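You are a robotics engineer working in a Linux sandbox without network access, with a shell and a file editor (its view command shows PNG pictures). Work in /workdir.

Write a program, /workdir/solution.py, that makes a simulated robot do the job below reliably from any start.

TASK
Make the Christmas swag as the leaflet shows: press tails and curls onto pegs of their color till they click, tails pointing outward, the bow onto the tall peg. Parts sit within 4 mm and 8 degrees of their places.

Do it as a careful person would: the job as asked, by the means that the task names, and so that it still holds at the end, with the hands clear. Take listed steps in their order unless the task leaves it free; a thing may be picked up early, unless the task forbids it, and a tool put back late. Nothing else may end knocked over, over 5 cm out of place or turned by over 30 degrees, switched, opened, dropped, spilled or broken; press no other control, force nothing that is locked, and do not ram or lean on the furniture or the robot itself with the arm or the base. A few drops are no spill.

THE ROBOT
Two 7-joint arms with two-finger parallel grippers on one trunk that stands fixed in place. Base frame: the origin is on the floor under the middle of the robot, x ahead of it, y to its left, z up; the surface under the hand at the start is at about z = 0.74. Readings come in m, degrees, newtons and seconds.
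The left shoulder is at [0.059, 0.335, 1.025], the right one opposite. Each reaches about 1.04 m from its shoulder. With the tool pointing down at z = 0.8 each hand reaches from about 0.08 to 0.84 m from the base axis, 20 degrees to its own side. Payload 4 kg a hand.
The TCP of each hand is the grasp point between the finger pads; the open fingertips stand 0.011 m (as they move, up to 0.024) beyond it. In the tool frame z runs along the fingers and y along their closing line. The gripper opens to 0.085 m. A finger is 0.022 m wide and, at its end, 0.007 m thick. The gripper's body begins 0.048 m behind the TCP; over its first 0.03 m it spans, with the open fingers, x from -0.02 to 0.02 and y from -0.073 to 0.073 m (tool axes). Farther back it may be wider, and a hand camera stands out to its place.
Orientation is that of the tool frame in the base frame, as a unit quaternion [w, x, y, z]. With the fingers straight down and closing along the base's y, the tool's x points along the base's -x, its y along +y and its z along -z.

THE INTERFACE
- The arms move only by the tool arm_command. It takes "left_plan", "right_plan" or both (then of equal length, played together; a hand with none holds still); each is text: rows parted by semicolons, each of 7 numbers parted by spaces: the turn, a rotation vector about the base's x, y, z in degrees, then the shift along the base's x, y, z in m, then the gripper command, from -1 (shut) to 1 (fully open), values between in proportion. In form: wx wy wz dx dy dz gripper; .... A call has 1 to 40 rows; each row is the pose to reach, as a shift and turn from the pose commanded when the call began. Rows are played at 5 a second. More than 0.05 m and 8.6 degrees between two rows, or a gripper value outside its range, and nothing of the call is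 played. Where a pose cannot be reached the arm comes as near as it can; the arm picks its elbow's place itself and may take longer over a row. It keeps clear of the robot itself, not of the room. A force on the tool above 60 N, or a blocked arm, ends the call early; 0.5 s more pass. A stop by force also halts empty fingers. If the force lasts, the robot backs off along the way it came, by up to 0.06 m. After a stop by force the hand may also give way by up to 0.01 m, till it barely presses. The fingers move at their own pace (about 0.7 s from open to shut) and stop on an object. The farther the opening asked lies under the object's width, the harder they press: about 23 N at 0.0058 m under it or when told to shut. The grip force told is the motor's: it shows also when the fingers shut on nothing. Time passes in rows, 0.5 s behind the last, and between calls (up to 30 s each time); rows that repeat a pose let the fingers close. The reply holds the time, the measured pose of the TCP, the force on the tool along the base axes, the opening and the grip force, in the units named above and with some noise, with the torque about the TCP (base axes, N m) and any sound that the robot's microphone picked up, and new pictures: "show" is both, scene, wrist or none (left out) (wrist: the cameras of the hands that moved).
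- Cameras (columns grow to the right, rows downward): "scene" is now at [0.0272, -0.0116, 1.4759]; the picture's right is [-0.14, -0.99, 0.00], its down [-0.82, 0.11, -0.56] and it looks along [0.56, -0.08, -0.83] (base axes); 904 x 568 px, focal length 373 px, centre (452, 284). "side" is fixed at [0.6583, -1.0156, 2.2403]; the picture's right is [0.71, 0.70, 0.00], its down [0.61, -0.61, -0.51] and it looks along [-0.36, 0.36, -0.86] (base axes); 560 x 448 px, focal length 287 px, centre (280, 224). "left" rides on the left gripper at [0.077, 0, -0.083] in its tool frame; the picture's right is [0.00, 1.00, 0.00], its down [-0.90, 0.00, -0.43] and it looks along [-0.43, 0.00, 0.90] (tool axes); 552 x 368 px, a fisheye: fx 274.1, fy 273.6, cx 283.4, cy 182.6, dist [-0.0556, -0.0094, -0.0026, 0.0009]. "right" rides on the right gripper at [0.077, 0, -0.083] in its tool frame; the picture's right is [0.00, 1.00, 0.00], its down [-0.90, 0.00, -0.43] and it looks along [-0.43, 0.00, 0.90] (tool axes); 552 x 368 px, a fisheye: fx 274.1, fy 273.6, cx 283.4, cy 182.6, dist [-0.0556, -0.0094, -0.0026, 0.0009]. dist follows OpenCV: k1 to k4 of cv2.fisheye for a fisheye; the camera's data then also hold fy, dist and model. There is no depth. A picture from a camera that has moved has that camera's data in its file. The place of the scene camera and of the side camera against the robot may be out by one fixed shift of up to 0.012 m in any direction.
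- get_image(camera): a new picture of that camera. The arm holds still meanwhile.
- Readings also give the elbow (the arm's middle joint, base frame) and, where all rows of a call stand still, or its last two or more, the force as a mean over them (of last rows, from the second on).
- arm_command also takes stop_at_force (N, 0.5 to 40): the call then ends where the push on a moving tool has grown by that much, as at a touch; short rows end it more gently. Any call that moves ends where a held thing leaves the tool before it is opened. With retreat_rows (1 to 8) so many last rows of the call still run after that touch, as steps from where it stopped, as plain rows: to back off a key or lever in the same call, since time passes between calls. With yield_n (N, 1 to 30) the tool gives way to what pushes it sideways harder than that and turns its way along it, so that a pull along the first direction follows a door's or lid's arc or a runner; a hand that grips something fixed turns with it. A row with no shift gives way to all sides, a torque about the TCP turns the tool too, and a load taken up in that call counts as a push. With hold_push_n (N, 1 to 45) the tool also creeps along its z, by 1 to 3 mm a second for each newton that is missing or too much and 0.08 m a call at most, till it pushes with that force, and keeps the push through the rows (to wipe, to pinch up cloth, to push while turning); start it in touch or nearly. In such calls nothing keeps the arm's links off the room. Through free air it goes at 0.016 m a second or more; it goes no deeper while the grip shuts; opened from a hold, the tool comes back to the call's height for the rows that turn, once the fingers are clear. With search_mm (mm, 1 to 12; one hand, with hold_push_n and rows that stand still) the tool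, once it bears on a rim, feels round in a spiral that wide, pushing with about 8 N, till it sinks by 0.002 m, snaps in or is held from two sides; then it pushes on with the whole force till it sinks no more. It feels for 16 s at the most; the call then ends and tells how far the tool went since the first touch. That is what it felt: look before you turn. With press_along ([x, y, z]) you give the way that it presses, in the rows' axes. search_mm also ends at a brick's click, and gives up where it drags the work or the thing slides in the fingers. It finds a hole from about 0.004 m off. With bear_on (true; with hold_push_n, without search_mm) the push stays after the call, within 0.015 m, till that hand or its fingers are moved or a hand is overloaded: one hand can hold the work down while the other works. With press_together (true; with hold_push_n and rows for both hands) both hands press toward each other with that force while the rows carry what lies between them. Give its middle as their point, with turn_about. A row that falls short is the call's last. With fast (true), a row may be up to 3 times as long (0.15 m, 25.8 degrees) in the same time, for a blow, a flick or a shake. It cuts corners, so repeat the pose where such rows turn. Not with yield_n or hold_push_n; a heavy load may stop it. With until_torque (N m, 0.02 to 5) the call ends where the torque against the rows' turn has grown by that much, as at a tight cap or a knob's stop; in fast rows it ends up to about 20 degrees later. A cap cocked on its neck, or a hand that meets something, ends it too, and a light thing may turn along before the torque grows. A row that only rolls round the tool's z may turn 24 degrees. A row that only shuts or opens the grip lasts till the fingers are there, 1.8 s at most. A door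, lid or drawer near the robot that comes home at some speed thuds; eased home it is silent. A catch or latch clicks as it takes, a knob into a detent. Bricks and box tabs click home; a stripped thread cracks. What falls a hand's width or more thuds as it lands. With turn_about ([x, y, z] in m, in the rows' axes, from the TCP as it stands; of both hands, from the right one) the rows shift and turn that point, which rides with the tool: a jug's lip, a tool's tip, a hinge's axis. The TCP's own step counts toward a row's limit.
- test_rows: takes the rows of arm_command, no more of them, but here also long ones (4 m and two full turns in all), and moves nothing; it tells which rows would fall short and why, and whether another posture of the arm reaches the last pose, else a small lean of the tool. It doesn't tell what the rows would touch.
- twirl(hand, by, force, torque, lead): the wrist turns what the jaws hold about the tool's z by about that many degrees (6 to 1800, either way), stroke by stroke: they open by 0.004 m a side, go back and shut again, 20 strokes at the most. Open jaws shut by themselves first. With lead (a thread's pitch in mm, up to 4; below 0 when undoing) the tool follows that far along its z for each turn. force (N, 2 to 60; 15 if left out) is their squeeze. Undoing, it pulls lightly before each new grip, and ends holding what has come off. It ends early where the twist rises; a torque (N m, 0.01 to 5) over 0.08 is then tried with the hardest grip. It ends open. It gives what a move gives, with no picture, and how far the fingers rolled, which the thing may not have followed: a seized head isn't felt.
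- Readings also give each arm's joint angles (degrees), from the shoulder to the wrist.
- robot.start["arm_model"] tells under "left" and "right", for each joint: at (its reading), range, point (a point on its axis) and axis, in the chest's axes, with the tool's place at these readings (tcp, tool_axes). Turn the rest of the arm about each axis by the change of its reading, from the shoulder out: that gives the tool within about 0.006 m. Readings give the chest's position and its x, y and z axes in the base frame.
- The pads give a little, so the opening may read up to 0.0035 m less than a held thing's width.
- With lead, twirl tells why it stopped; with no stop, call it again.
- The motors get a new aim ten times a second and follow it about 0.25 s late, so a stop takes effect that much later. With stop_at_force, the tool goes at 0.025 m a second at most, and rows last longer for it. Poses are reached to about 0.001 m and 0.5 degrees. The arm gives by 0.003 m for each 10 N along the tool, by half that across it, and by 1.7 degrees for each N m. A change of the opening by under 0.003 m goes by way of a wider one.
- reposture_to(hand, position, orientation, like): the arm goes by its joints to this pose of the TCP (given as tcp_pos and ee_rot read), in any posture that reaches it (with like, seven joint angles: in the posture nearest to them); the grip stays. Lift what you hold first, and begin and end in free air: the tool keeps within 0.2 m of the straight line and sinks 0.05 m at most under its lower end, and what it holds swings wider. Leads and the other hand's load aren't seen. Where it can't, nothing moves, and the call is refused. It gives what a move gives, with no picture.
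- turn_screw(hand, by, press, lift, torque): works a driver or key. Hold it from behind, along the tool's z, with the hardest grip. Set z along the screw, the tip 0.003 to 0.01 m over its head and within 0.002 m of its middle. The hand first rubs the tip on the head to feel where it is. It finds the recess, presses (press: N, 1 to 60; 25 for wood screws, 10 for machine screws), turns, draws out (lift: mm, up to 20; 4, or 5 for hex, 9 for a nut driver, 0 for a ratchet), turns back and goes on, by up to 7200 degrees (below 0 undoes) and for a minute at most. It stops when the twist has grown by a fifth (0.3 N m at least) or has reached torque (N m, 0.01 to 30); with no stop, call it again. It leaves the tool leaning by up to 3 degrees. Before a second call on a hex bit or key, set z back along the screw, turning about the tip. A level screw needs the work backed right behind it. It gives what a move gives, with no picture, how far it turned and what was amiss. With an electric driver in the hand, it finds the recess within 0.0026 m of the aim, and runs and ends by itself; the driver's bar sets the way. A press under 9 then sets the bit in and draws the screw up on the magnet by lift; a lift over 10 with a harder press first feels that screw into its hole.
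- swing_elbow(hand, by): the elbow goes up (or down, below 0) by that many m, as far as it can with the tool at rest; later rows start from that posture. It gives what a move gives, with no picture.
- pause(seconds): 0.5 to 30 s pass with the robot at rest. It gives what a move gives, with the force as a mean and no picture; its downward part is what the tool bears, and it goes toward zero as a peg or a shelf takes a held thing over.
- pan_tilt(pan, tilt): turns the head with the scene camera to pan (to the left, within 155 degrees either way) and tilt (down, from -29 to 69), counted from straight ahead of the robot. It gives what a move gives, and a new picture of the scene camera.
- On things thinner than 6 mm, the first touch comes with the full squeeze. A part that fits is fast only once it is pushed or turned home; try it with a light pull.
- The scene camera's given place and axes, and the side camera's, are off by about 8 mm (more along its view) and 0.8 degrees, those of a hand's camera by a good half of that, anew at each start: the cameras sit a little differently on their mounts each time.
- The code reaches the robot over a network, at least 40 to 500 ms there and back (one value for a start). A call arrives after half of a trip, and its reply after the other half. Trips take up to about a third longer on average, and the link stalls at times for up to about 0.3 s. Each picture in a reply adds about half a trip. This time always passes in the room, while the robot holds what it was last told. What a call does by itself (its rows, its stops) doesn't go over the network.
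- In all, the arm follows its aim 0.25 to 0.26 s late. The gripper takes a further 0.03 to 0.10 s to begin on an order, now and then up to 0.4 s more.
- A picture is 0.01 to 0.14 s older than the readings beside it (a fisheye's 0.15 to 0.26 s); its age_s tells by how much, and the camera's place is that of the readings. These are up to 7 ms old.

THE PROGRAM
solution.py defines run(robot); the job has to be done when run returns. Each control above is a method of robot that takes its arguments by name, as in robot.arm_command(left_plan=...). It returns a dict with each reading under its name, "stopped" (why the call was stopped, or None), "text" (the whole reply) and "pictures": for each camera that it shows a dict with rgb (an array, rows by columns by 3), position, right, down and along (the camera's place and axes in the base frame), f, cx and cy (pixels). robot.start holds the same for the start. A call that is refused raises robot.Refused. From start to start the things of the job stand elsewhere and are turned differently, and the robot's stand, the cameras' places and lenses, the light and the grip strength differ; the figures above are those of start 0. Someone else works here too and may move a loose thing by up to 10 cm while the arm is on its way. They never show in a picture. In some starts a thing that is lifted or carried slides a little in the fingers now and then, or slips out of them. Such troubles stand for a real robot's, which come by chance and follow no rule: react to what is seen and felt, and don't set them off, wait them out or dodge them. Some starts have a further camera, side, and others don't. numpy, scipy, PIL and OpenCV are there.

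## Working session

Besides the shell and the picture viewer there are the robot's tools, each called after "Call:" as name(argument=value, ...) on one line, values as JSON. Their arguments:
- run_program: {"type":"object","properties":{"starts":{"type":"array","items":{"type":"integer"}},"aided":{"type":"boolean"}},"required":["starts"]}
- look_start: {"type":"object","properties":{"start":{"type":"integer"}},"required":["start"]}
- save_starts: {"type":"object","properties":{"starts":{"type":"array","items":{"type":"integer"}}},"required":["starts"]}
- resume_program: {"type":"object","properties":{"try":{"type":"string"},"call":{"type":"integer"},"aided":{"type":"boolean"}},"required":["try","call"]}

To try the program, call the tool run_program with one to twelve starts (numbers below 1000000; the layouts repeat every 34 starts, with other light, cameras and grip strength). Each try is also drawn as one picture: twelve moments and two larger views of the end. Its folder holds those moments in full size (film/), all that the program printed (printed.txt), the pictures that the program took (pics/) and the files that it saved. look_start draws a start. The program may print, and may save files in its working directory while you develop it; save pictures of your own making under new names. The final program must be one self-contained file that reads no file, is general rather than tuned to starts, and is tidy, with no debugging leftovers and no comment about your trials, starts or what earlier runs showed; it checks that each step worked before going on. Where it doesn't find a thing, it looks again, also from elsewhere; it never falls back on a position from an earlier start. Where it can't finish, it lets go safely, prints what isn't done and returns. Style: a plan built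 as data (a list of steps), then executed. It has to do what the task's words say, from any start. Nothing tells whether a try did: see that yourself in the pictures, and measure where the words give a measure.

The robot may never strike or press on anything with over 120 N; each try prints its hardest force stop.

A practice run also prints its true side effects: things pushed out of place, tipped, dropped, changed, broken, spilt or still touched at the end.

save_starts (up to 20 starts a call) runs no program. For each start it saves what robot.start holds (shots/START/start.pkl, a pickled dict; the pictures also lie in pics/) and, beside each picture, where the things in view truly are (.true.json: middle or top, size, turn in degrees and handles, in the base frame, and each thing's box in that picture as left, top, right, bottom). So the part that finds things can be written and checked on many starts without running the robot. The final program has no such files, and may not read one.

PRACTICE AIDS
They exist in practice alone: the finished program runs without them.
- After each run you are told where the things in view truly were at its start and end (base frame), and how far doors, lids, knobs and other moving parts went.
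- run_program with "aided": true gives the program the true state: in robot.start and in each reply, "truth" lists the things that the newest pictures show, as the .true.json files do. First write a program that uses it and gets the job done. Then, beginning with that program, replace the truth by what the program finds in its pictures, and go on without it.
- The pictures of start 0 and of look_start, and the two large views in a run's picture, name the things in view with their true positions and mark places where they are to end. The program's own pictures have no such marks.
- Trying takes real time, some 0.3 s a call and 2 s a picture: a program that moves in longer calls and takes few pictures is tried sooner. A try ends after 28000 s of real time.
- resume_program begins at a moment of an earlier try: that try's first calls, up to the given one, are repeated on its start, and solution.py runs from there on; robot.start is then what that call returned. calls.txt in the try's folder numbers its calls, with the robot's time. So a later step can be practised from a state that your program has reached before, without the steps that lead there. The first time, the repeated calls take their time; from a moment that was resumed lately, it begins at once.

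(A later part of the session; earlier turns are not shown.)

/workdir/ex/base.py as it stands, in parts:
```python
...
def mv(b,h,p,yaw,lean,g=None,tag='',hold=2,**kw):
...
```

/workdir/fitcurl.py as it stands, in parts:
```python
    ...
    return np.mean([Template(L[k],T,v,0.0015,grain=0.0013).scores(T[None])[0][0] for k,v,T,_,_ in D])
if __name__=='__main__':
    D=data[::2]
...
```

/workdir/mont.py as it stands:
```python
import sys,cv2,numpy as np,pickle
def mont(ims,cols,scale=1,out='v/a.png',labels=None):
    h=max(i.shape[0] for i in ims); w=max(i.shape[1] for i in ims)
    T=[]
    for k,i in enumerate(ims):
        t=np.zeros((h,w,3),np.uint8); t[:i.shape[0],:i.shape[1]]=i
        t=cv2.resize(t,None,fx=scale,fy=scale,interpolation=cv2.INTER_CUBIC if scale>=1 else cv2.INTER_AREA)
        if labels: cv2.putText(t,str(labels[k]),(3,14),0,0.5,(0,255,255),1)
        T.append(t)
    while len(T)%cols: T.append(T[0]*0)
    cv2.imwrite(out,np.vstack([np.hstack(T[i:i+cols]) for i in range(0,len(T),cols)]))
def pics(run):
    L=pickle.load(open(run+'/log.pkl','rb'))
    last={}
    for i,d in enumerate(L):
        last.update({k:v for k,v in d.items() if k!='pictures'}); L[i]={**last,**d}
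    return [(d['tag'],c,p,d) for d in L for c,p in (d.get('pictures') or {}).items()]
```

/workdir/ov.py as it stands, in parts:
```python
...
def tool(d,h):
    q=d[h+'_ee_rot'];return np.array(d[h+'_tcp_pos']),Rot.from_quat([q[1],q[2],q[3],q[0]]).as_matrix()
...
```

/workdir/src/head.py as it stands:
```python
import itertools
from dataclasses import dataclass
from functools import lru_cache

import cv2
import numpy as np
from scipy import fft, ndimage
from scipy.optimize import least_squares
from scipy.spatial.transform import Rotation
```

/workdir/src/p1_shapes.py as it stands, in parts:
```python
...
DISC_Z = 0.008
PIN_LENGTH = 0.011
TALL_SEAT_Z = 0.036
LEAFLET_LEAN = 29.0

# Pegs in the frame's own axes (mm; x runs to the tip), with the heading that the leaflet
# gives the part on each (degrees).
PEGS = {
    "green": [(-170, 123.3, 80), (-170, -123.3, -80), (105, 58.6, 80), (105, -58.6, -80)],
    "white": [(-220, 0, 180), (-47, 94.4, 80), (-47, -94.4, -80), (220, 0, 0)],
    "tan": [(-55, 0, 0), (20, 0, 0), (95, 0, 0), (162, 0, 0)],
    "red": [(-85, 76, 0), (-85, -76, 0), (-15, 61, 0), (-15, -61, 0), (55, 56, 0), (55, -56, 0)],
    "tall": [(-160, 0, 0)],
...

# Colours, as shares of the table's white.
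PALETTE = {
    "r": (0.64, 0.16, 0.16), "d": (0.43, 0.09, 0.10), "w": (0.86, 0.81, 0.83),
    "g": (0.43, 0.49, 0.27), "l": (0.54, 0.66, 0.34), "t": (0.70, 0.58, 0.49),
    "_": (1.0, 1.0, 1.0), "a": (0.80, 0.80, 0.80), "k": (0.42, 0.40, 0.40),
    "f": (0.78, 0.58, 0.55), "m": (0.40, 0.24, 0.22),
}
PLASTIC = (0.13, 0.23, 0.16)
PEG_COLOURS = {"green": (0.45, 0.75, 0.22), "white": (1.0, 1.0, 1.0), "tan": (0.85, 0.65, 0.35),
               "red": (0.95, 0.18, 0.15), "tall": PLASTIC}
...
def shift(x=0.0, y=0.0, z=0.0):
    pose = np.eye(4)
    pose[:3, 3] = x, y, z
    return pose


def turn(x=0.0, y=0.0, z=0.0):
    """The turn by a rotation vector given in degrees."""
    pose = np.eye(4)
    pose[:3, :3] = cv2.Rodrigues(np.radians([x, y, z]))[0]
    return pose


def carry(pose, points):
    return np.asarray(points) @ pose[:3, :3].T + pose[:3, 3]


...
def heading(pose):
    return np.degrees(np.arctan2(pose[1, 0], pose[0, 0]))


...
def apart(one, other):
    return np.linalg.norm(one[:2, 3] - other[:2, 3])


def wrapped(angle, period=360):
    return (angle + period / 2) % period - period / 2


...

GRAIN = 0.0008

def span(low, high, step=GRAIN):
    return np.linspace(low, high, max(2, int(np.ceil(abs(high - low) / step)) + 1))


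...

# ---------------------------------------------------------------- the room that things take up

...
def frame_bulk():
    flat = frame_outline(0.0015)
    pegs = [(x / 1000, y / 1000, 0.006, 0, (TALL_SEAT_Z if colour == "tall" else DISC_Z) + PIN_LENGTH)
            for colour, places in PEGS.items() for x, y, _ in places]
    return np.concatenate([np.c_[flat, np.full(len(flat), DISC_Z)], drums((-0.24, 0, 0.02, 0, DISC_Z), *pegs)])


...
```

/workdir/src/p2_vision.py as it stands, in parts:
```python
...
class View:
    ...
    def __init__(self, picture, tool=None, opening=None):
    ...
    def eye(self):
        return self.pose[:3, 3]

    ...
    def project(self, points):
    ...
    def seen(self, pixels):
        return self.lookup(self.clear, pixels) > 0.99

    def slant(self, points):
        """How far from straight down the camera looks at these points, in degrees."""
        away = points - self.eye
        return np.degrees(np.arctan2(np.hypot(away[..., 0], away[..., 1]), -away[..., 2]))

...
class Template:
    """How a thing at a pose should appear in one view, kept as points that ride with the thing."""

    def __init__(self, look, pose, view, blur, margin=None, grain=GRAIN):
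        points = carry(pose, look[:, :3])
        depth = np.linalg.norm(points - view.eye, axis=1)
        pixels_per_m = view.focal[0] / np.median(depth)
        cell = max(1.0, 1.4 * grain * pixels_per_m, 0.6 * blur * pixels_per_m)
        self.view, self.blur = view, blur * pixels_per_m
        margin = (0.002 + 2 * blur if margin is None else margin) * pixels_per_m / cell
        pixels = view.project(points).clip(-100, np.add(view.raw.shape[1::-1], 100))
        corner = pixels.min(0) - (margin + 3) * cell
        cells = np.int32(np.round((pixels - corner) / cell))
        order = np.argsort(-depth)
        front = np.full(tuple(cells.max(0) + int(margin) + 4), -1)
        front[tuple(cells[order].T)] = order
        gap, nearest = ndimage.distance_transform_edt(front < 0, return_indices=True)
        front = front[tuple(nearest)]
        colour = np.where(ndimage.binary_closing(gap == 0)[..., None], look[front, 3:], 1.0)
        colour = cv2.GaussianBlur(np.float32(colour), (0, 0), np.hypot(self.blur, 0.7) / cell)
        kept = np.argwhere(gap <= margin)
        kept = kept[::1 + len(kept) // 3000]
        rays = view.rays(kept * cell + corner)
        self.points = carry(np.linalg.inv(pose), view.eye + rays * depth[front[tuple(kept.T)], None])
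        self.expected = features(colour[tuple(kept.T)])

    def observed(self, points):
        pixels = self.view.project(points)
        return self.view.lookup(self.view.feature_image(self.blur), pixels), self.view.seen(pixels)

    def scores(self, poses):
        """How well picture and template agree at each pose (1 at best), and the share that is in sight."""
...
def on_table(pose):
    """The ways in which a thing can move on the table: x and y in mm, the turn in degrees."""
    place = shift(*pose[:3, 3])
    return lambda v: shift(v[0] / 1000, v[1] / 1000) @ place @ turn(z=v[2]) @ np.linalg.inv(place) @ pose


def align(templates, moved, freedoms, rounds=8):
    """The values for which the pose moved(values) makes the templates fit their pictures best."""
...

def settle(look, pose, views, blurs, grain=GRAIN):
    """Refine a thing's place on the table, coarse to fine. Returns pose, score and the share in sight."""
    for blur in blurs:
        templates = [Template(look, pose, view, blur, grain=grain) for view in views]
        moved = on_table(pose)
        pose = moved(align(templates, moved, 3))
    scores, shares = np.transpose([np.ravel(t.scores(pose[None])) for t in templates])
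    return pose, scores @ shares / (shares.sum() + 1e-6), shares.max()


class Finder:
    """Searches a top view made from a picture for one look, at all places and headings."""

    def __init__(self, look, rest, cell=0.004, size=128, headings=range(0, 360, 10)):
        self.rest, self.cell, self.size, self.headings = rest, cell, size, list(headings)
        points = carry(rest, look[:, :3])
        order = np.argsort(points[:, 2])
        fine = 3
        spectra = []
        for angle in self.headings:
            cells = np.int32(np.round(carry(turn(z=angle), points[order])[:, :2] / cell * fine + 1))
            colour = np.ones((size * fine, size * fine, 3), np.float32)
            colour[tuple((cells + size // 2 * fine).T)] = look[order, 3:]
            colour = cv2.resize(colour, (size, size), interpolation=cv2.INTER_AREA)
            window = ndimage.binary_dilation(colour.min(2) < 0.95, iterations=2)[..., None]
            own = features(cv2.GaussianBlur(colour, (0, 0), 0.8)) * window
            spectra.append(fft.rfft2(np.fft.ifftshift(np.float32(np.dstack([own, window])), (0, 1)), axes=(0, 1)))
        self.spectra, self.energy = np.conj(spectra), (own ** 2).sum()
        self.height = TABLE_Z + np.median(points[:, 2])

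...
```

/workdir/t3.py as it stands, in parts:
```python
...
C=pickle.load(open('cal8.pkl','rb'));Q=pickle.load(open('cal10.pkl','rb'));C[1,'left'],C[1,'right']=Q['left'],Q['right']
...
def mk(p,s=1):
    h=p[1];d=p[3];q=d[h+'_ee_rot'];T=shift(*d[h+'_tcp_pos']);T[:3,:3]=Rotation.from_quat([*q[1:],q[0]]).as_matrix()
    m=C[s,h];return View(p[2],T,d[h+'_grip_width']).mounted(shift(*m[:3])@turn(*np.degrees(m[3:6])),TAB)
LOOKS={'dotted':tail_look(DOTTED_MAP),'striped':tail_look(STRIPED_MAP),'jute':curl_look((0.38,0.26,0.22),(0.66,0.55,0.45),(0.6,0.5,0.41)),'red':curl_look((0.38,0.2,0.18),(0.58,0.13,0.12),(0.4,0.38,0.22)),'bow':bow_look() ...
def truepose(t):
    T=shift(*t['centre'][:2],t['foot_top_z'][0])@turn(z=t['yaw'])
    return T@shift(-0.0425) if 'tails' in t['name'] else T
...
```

```bash
cd /workdir && python - <<'E'
s=open('src/p1_shapes.py').read()
a=s.index('GRAIN = 0.0008');b=s.index('# ---------------------------------------------------------------- the room that things take up')
s=s[:a]+'''def span(low, high, step):
    return np.linspace(low, high, max(2, int(np.ceil(abs(high - low) / step)) + 1))


def grid(*axes):
    return np.stack(np.meshgrid(*axes, indexing="ij"), -1).reshape(-1, len(axes))


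def lathe(profile, step):
    """Points on the surface of revolution through the (radius, height) pairs of profile."""
    rings = []
    for start, end in zip(profile, profile[1:]):
        for radius, z in np.linspace(start, end, len(span(0, np.hypot(*np.subtract(end, start)), step))):
            angle = span(0, 2 * np.pi, step / max(radius, step))[:-1]
            rings.append(np.c_[radius * np.cos(angle), radius * np.sin(angle), np.full(len(angle), z)])
    return np.concatenate(rings)


def painted(points, colour):
    return np.c_[points, np.broadcast_to(colour, points.shape)]


def letters(text):
    return np.array([list(row) for row in text.split()])


def nearest_of(mask):
    return tuple(ndimage.distance_transform_edt(~mask, return_distances=False, return_indices=True))


def sheet(cells, pitch, step):
    """Turn a letter map into flat points about its middle, with their colours."""
    filled = cells != "."
    colours = np.array([[PALETTE[c.lower()] for c in row] for row in cells[nearest_of(filled)]])
    middle = (np.array(cells.shape) - 1) / 2
    places = grid(*(span(-0.5, size - 0.5, step / pitch) for size in cells.shape))
    places = places[ndimage.map_coordinates(filled * 1.0, places.T, order=1, mode="grid-constant") > 0.45]
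    colour = [ndimage.map_coordinates(colours[..., c], places.T, order=1, mode="nearest") for c in range(3)]
    return (places - middle) * pitch, np.transpose(colour)


def tail_look(text, step):
    flat, colour = sheet(letters(text), 0.0025, step)
    flat[:, 0] += 0.0475
    arch = np.interp(np.hypot(*flat.T), [0.012, 0.035, 0.05, 0.065, 0.08, 0.1],
                     [0.028, 0.031, 0.029, 0.023, 0.014, 0.003])
    return np.concatenate([
        np.c_[flat, arch, colour],
        painted(lathe([(0, 0), (0.008, 0), (0.008, 0.02)], step), PLASTIC),
        painted(lathe([(0.0085, 0.02), (0.0085, 0.032), (0.007, 0.032)], step), (0.18, 0.36, 0.2)),
        painted(lathe([(0.0068, 0.033), (0.0068, 0.034), (0, 0.034)], step), (0.77, 0.22, 0.24))])


def curl_look(mesh, high_rim, low_rim, step):
    """A round foot and four rolls that lean outward, two of them a little higher."""
    pieces = [painted(lathe([(0, 0), (0.013, 0), (0.013, 0.003), (0.006, 0.003), (0.006, 0.014)], step), PLASTIC)]
    for x, y, radius, top, rim in ((0.0125, 0.0135, 0.0155, 0.0795, high_rim),
                                   (-0.0115, -0.0115, 0.0165, 0.0755, high_rim),
                                   (-0.0115, 0.0140, 0.0160, 0.0695, low_rim),
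                                   (0.0160, -0.0130, 0.0155, 0.0680, low_rim)):
        wall = lathe([(0.003, 0.012), (radius, 0.55 * top), (radius - 0.0005, top - 0.004)], step)
        edge = lathe([(radius, top - 0.004), (radius, top), (radius - 0.005, top)], step)
        slope = np.array([x, y]) / (top - 0.008)
        for points, colour in ((wall, mesh), (edge, rim)):
            sideways = np.outer(points[:, 2] - 0.008, slope)
            pieces.append(painted(points + np.c_[sideways, -points[:, :2] @ slope], colour))
    return np.concatenate(pieces)


def bow_look(step):
    """Capitals in the bow's map are the upper loops; the lower ones run on beneath them."""
    cells = letters(BOW_MAP)
    upper = np.char.isupper(cells)
    flat, colour = sheet(np.where(upper, cells[nearest_of(np.char.islower(cells))], cells), 0.003, step)
    lower = np.c_[flat, np.interp(np.hypot(*flat.T), [0, 0.055, 0.07, 0.08], [0.03, 0.042, 0.039, 0.03]), colour]
    flat, colour = sheet(np.where(upper, cells, "."), 0.003, step)
    z = np.interp(np.hypot(*flat.T), [0.015, 0.04, 0.055], [0.06, 0.073, 0.066])
    knot = (abs(flat[:, 0]) < 0.011) & (abs(flat[:, 1]) < 0.015)
    z[knot] = 0.076 + 0.013 * np.sqrt(1 - (flat[knot, 0] / 0.0115) ** 2)
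    return np.concatenate([lower, np.c_[flat, z, colour]])


def leaflet_look(step):
    """The printed face; the origin is the middle of its lower edge."""
    flat, colour = sheet(letters(LEAFLET_MAP), 0.01, step)
    face = np.c_[np.zeros(len(flat)), -flat[:, 1], 0.15 - flat[:, 0]]
    return np.c_[carry(turn(y=LEAFLET_LEAN), face), colour]


def frame_outline(step):
    flat = grid(span(-0.236, 0.243, step), span(-0.152, 0.152, step))
    return flat[abs(flat[:, 1]) < np.interp(flat[:, 0], [-0.236, 0.243], [0.152, 0.034])]


def frame_look(step):
    flat = frame_outline(step)
    pieces = [painted(np.c_[flat, np.full(len(flat), 0.002)], PALETTE["f"])]
    for colour, places in PEGS.items():
        disc = np.concatenate([painted(lathe([(0.013, DISC_Z), (0.011, DISC_Z)], step), PLASTIC),
                               painted(lathe([(0.01, DISC_Z), (0, DISC_Z)], step), PEG_COLOURS[colour])])
        pieces += [disc + (x / 1000, y / 1000, 0, 0, 0, 0) for x, y, _ in places]
    return np.concatenate(pieces)


@lru_cache(None)
def look_of(name, step):
    """A thing's surface as rows of x, y, z, red, green, blue, about step apart."""
    return {"dotted tail": partial(tail_look, DOTTED_MAP),
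            "striped tail": partial(tail_look, STRIPED_MAP),
            "jute curl": partial(curl_look, (0.39, 0.27, 0.22), (0.55, 0.46, 0.38), (0.53, 0.44, 0.37)),
            "red curl": partial(curl_look, (0.33, 0.19, 0.17), (0.47, 0.18, 0.15), (0.40, 0.37, 0.28)),
            "bow": bow_look, "leaflet": leaflet_look, "frame": frame_look}[name](step)


'''+s[b:]
open('src/p1_shapes.py','w').write(s)
s=open('src/p2_vision.py').read()
s=s.replace('''    def __init__(self, look, pose, view, blur, margin=None, grain=GRAIN):
        points = carry''','''    def __init__(self, name, pose, view, blur, margin=None):
        grain = 0.0007 if blur < 0.001 else 0.0013 if blur < 0.003 else 0.0025
        look = look_of(name, grain)
        points = carry''')
s=s.replace("cell = max(1.0, 1.4 * grain * pixels_per_m, 0.6 * blur * pixels_per_m)","cell = max(1.0, 1.4 * grain * pixels_per_m)")
s=s.replace("def settle(look, pose, views, blurs, grain=GRAIN):","def settle(name, pose, views, blurs):").replace("Template(look, pose, view, blur, grain=grain)","Template(name, pose, view, blur)")
s=s.replace('''    def __init__(self, look, rest, cell=0.004, size=128, headings=range(0, 360, 10)):
        self.rest, self.cell, self.size, self.headings = rest, cell, size, list(headings)
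''','''    def __init__(self, name, rest, cell=0.004, size=128, headings=range(0, 360, 10)):
        self.name, self.rest, self.cell, self.size, self.headings = name, rest, cell, size, list(headings)
        look = look_of(name, 0.0007)
''')
open('src/p2_vision.py','w').write(s)
s=open('src/head.py').read().replace('lru_cache','lru_cache, partial');open('src/head.py','w').write(s)
s=open('t3.py').read()
a=s.index('LOOKS={');b=s.index('def truepose');s=s[:a]+"NAMES={'dotted':'dotted tail','striped':'striped tail','jute':'jute curl','red':'red curl','bow':'bow'}\n"+s[b:s.index("if __name__")]
open('t3.py','w').write(s)
E
cat > t5.py <<'E'
from fitcurl import *
import collections
rng=np.random.default_rng(0);R=collections.defaultdict(list);t0=time.time()
def sc(n,q,v,b): return Template(n,q,v,b).scores(q[None])[0][0]
for k,v,T,sl,_ in data:
    n=NAMES[k];c=shift(*rng.normal(0,0.003,2))@T@turn(z=rng.uniform(0,360))
    pose=settle(n,c,[v],(0.004,))[0]
    pose=max((pose@turn(z=a) for a in range(0,180,15)),key=lambda q:sc(n,q,v,0.003))
    V=[settle(n,pose@turn(z=a),[v],(0.002,)) for a in(0,90,180,270)]
    pose,s,sh=max(V,key=lambda x:x[1])
    pose,s,sh=settle(n,pose,[v],(0.0012,))
    o=settle(NAMES['red' if k=='jute' else 'jute'],pose,[v],(0.0012,))[1]
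    e=np.linalg.inv(T)@pose
    R[k,sl<10].append((s,s-o,*(e[:2,3]*1000),wrapped(heading(e),90),abs(heading(e))>45))
print((time.time()-t0)/len(data))
for k,A in R.items():
    A=np.array(A);print(k,len(A),'min',A[:,:2].min(0).round(2),'mean',A.mean(0).round(2),'sd',A[:,2:5].std(0).round(1),'max',abs(A[:,2:5]).max(0).round(1))
E
python t5.py
```

```text
53 [26, 37, 25, 42, 23, 25, 27, 1, 40, 22, 40, 23, 13, 23, 14, 40, 36, 25, 37, 21, 24, 25, 0, 22, 23, 13, 1, 44, 28, 0, 33, 0, 0, 29, 0, 1, 0, 27, 0, 28, 0, 1, 1, 26, 1, 1, 2, 35, 1, 0, 2, 40, 1]
0.6902554709956331
('jute', np.False_) 21 min [0.67 0.1 ] mean [ 0.76  0.25 -0.    0.81 -0.28  0.33] sd [1.5 0.9 2.3] max [2.8 2.7 7. ]
('jute', np.True_) 10 min [0.75 0.35] mean [ 0.78  0.39  0.1   1.38 -0.47  0.6 ] sd [1.2 1.4 0.6] max [2.1 3.  1.2]
('red', np.False_) 12 min [0.64 0.28] mean [ 0.76  0.34  0.08 -0.16  0.01  0.25] sd [0.9 1.3 2.9] max [1.7 2.3 5.9]
('red', np.True_) 10 min [0.78 0.33] mean [ 0.79  0.35  0.15  0.98 -0.79  0.4 ] sd [1.  1.4 0.4] max [2.3 3.5 1.5]
```

```bash
cd /workdir && ls runs/009_start1/pics | head -4; head -3 runs/009_start1/calls.txt | cut -c1-200; df -h . | tail -1; python - <<'E'
s=open('src/p1_shapes.py').read()
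a=s.index("    for x, y, radius, top, rim in ((0.0125");b=s.index("        wall = lathe")
s=s[:a]+"""    radius = 0.016
    for x, y, top, rim in ((0.012, 0.0125, 0.0775, high_rim), (-0.012, -0.0125, 0.0775, high_rim),
                           (-0.0137, 0.0135, 0.069, low_rim), (0.0137, -0.0135, 0.069, low_rim)):
"""+s[b:]
a=s.index("def frame_look");b=s.index("@lru_cache(None)\ndef look_of")
s=s[:a]+'''def peg_look(colour, step):
    seat = SEAT_Z[colour]
    post = [(0.006, DISC_Z), (0.006, seat - 0.003), (0.009, seat - 0.003), (0.009, seat), (0.003, seat)]
    return np.concatenate([
        painted(lathe([(0.013, DISC_Z - 0.003), (0.013, DISC_Z), (0.0109, DISC_Z)], step), PLASTIC),
        painted(lathe([(0.0102, DISC_Z), (0.003, DISC_Z)] + (post if seat > DISC_Z else []), step),
                PEG_COLOURS[colour]),
        painted(lathe([(0.0023, seat), (0.0023, seat + PIN_LENGTH), (0, seat + PIN_LENGTH)], step), PALETTE["w"])])


def frame_look(step):
    flat = frame_outline(step)
    return np.concatenate([painted(np.c_[flat, np.full(len(flat), 0.002)], PALETTE["f"])]
                          + [peg_look(peg.colour, step) + (peg.x, peg.y, 0, 0, 0, 0) for peg in PEGS])


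'''+s[b:]
s=s.replace('''about step apart."""
    return {''','''about step apart."""
    if name in PEG_COLOURS:
        return peg_look(name, step)
    return {''')
a=s.index("# Pegs in the frame's own");b=s.index("# Colours, as shares")
s=s[:a]+'''SEAT_Z = {"green": DISC_Z, "white": DISC_Z, "tan": DISC_Z, "red": DISC_Z, "tall": 0.036}

# The pegs in the frame's own axes (x runs to the tip), each with the heading that the leaflet
# gives the part on it.
Peg = namedtuple("Peg", "colour x y heading")
PEGS = [Peg(colour, x / 1000, y / 1000, heading) for colour, places in {
    "green": [(-170, 123.3, 80), (-170, -123.3, -80), (105, 58.6, 80), (105, -58.6, -80)],
    "white": [(-220, 0, 180), (-47, 94.4, 80), (-47, -94.4, -80), (220, 0, 0)],
    "tan": [(-55, 0, 0), (20, 0, 0), (95, 0, 0), (162, 0, 0)],
    "red": [(-85, 76, 0), (-85, -76, 0), (-15, 61, 0), (-15, -61, 0), (55, 56, 0), (55, -56, 0)],
    "tall": [(-160, 0, 0)],
}.items() for x, y, heading in places]

'''+s[b:]
s=s.replace("TALL_SEAT_Z = 0.036\n","").replace("LEAFLET_LEAN = 29.0\n\nSEAT","LEAFLET_LEAN = 29.0\nSEAT")
a=s.index("    pegs = [(x / 1000, y / 1000, 0.006");b=s.index("    return np.concatenate([np.c_[flat, np.full(len(flat), DISC_Z)]")
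s=s[:a]+"    pegs = [(peg.x, peg.y, 0.006, 0, SEAT_Z[peg.colour] + PIN_LENGTH) for peg in PEGS]\n"+s[b:]
open('src/p1_shapes.py','w').write(s)
s=open('src/head.py').read().replace('from dataclasses','from collections import namedtuple\nfrom dataclasses');open('src/head.py','w').write(s)
s=open('src/p2_vision.py').read()
s=s.replace('''    def observed(self, points):''','''    def below(self, height):
        """Keep only what lies lower than height on the thing."""
        kept = self.points[:, 2] < height
        self.points, self.expected = self.points[kept], self.expected[kept]
        return self

    def observed(self, points):''')
s=s.replace('''class Finder:''','''def locate_peg(view, peg, frame, blurs=(0.002, 0.0007)):
    """Where this view shows the peg's foot on the table, or None."""
    pose = expected = frame @ shift(peg.x, peg.y)
    outline = view.project(carry(pose, lathe([(0.014, DISC_Z), (0.014, DISC_Z + 0.001)], 0.006)))
    if view.slant(pose[:3, 3]) > 50 or view.seen(outline).mean() < 0.9:
        return None
    for blur in blurs:
        template = Template(peg.colour, pose, view, blur, margin=0.002 + blur if peg.colour == "tall" else 0.0)
        pose = shift(*align([template], lambda v: shift(*v / 1000) @ pose, 2) / 1000) @ pose
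    return pose[:3, 3] if template.scores(pose[None])[0][0] > 0.55 and apart(pose, expected) < 0.012 else None


class Finder:''')
open('src/p2_vision.py','w').write(s)
E
cat > t6.py <<'E'
from t3 import *
F=shift(0.4827,0.039,0.74)@turn(z=-88.37)
P=pics('runs/010_start1');E={c:[] for c in PEG_COLOURS};t0=time.time()
rng=np.random.default_rng(0)
for p in P:
    if p[0]!='cal':continue
    v=mk(p);m=C[1,p[1]];F=shift(m[6],m[7],m[9]-0.008)@turn(z=np.degrees(m[8]))
    for peg in PEGS:
        x=locate_peg(v,peg,shift(*rng.normal(0,0.0025,2))@F);g=(F@shift(peg.x,peg.y))
        if x is not None:
            d=g[:2,3]-v.eye[:2];d/=np.linalg.norm(d);e=(x-g[:3,3])[:2]*1000
            E[peg.colour].append((e@d,e@[-d[1],d[0]],*e,Template(peg.colour,shift(*x),v,0.0007,0.0027 if peg.colour=='tall' else 0).scores(shift(*x)[None])[0][0]))
print(time.time()-t0)
for c,e in E.items():
    if e: print(c,len(e),np.mean(e,0).round(2),np.std(e,0).round(2),np.min(e,0)[-1].round(2))
P=pics('runs/009_start1')
for i in (15,16,20,21,30,31,35,36,40,41):
    p=P[i];v=mk(p);T=p[3]['truth']
    t=min(T[1:],key=lambda t:apart(truepose(t),v.tool));tp=truepose(t);n=[NAMES[k] for k in NAMES if k in t['name']][0]
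    out=[]
    for low in(0.006,1):
      for x0 in(-2,2):
        pose=shift(*v.tool[:2,0]*x0/1000)@tp
        for b in(0.0015,0.0007):
            tm=Template(n,pose,v,b).below(low);mv=on_table(pose);pose=mv(align([tm],mv,3)) if low>.5 else mv([*align([tm],lambda q:mv([*q,0]),2),0])
        out.append('%s %.1f s%.2f'%((v.tool[:2,:2].T@(pose[:2,3]-tp[:2,3])*1000).round(1),wrapped(heading(pose)-heading(tp)),tm.scores(pose[None])[0][0]))
    print(n,(np.linalg.inv(v.tool)@tp)[:3,3].round(4),*out)
E
python t6.py
```

```text
000_left.json
000_left.png
000_right.json
000_right.png
1 3.4 s arm_command
2 8.2 s arm_command
3 9.7 s arm_command
/dev/vda        252G  1.9G   80G   3% /
4.5462563037872314
green 18 [-0.3   0.06 -0.03 -0.12  0.79] [0.39 0.2  0.35 0.39 0.08] 0.63
white 23 [-0.38  0.04 -0.08 -0.16  0.76] [0.35 0.21 0.27 0.46 0.06] 0.63
tan 31 [-0.    0.05  0.02 -0.05  0.68] [0.25 0.16 0.17 0.25 0.05] 0.56
red 48 [-0.19  0.06  0.05 -0.04  0.85] [0.24 0.18 0.24 0.25 0.06] 0.72
tall 3 [-0.07  0.13 -0.2  -0.16  0.7 ] [0.33 0.05 0.13 0.22 0.01] 0.69
striped tail [-0.0093  0.0001  0.0334] [ 0.6 -1. ] 0.0 s0.69 [ 0.6 -0.8] 0.0 s0.68 [ 0.6 -0.7] 0.9 s0.73 [ 0.9 -0.9] 1.7 s0.73
striped tail [-0.0091 -0.0003  0.0347] [ 0.2 -0.4] 0.0 s0.79 [ 0.2 -0.5] 0.0 s0.78 [-0.5 -0.1] 0.4 s0.72 [-0.4 -0.5] 1.1 s0.73
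dotted tail [-0.0085 -0.0006  0.0331] [-6.4  0.8] 0.0 s0.06 [-4.  -0.7] 0.0 s0.03 [-0.4  0.4] -0.0 s0.58 [-0.5  0.4] -0.2 s0.58
dotted tail [-0.0086  0.0003  0.0326] [-3.6 -0.1] 0.0 s0.02 [-2.3  0.1] 0.0 s0.05 [-0.2  0.9] -2.2 s0.58 [-0.3  0.9] -2.2 s0.58
jute curl [-0.0012  0.0003  0.0764] [3.7 0.1] 0.0 s0.42 [6.1 0.8] 0.0 s0.50 [-2.7 -0.1] -0.2 s0.22 [ 1. -2.] -5.8 s0.24
jute curl [-0.0007  0.0002  0.0761] [3.1 0.7] 0.0 s0.40 [3.2 0. ] 0.0 s0.41 [-2.9  0.2] 0.4 s0.23 [ 0.8 -1.7] -5.6 s0.25
jute curl [-0.0003  0.0003  0.075 ] [3.2 0.8] 0.0 s0.46 [3.1 1.1] 0.0 s0.45 [-0.5  0.7] -0.9 s0.28 [0.8 0.7] 2.8 s0.29
jute curl [-0.0004  0.0005  0.0744] [ 2.4 -1.5] 0.0 s0.39 [3.3 4.2] 0.0 s0.44 [-0.3  0.9] -0.2 s0.29 [1.2 1.1] 1.8 s0.31
jute curl [0.0002 0.0003 0.0758] [2.4 0.7] 0.0 s0.40 [ 2.1 -0. ] 0.0 s0.39 [-0.8 -1.5] -0.3 s0.28 [-0.3 -0.8] 0.6 s0.28
jute curl [0.0008 0.     0.0761] [ 1.4 -0.2] 0.0 s0.45 [ 0.8 -0.3] 0.0 s0.44 [-2.1 -1.3] 0.9 s0.28 [-1.4 -1.7] 0.0 s0.27
```

```bash
cd /workdir; ls; wc src/*
```

```text
ba.py
cal0.pkl
cal10.pkl
cal2.py
cal8.pkl
curlq.npy
ex
fitcurl.py
geo.py
maps.pkl
mkascii.py
mkmaps.py
mont.py
ov.py
pics
rows.pkl
runs
scene1.pkl
shots
solution.py
src
start0
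sweep.pkl
sweep.py
t1.py
t2.py
t3.py
t4.py
t5.py
t6.py
v
   11    34   276 src/head.py
  170   174  8161 src/p0_maps.py
  219  1164  9517 src/p1_shapes.py
  266  1669 13970 src/p2_vision.py
  666  3041 31924 total
```

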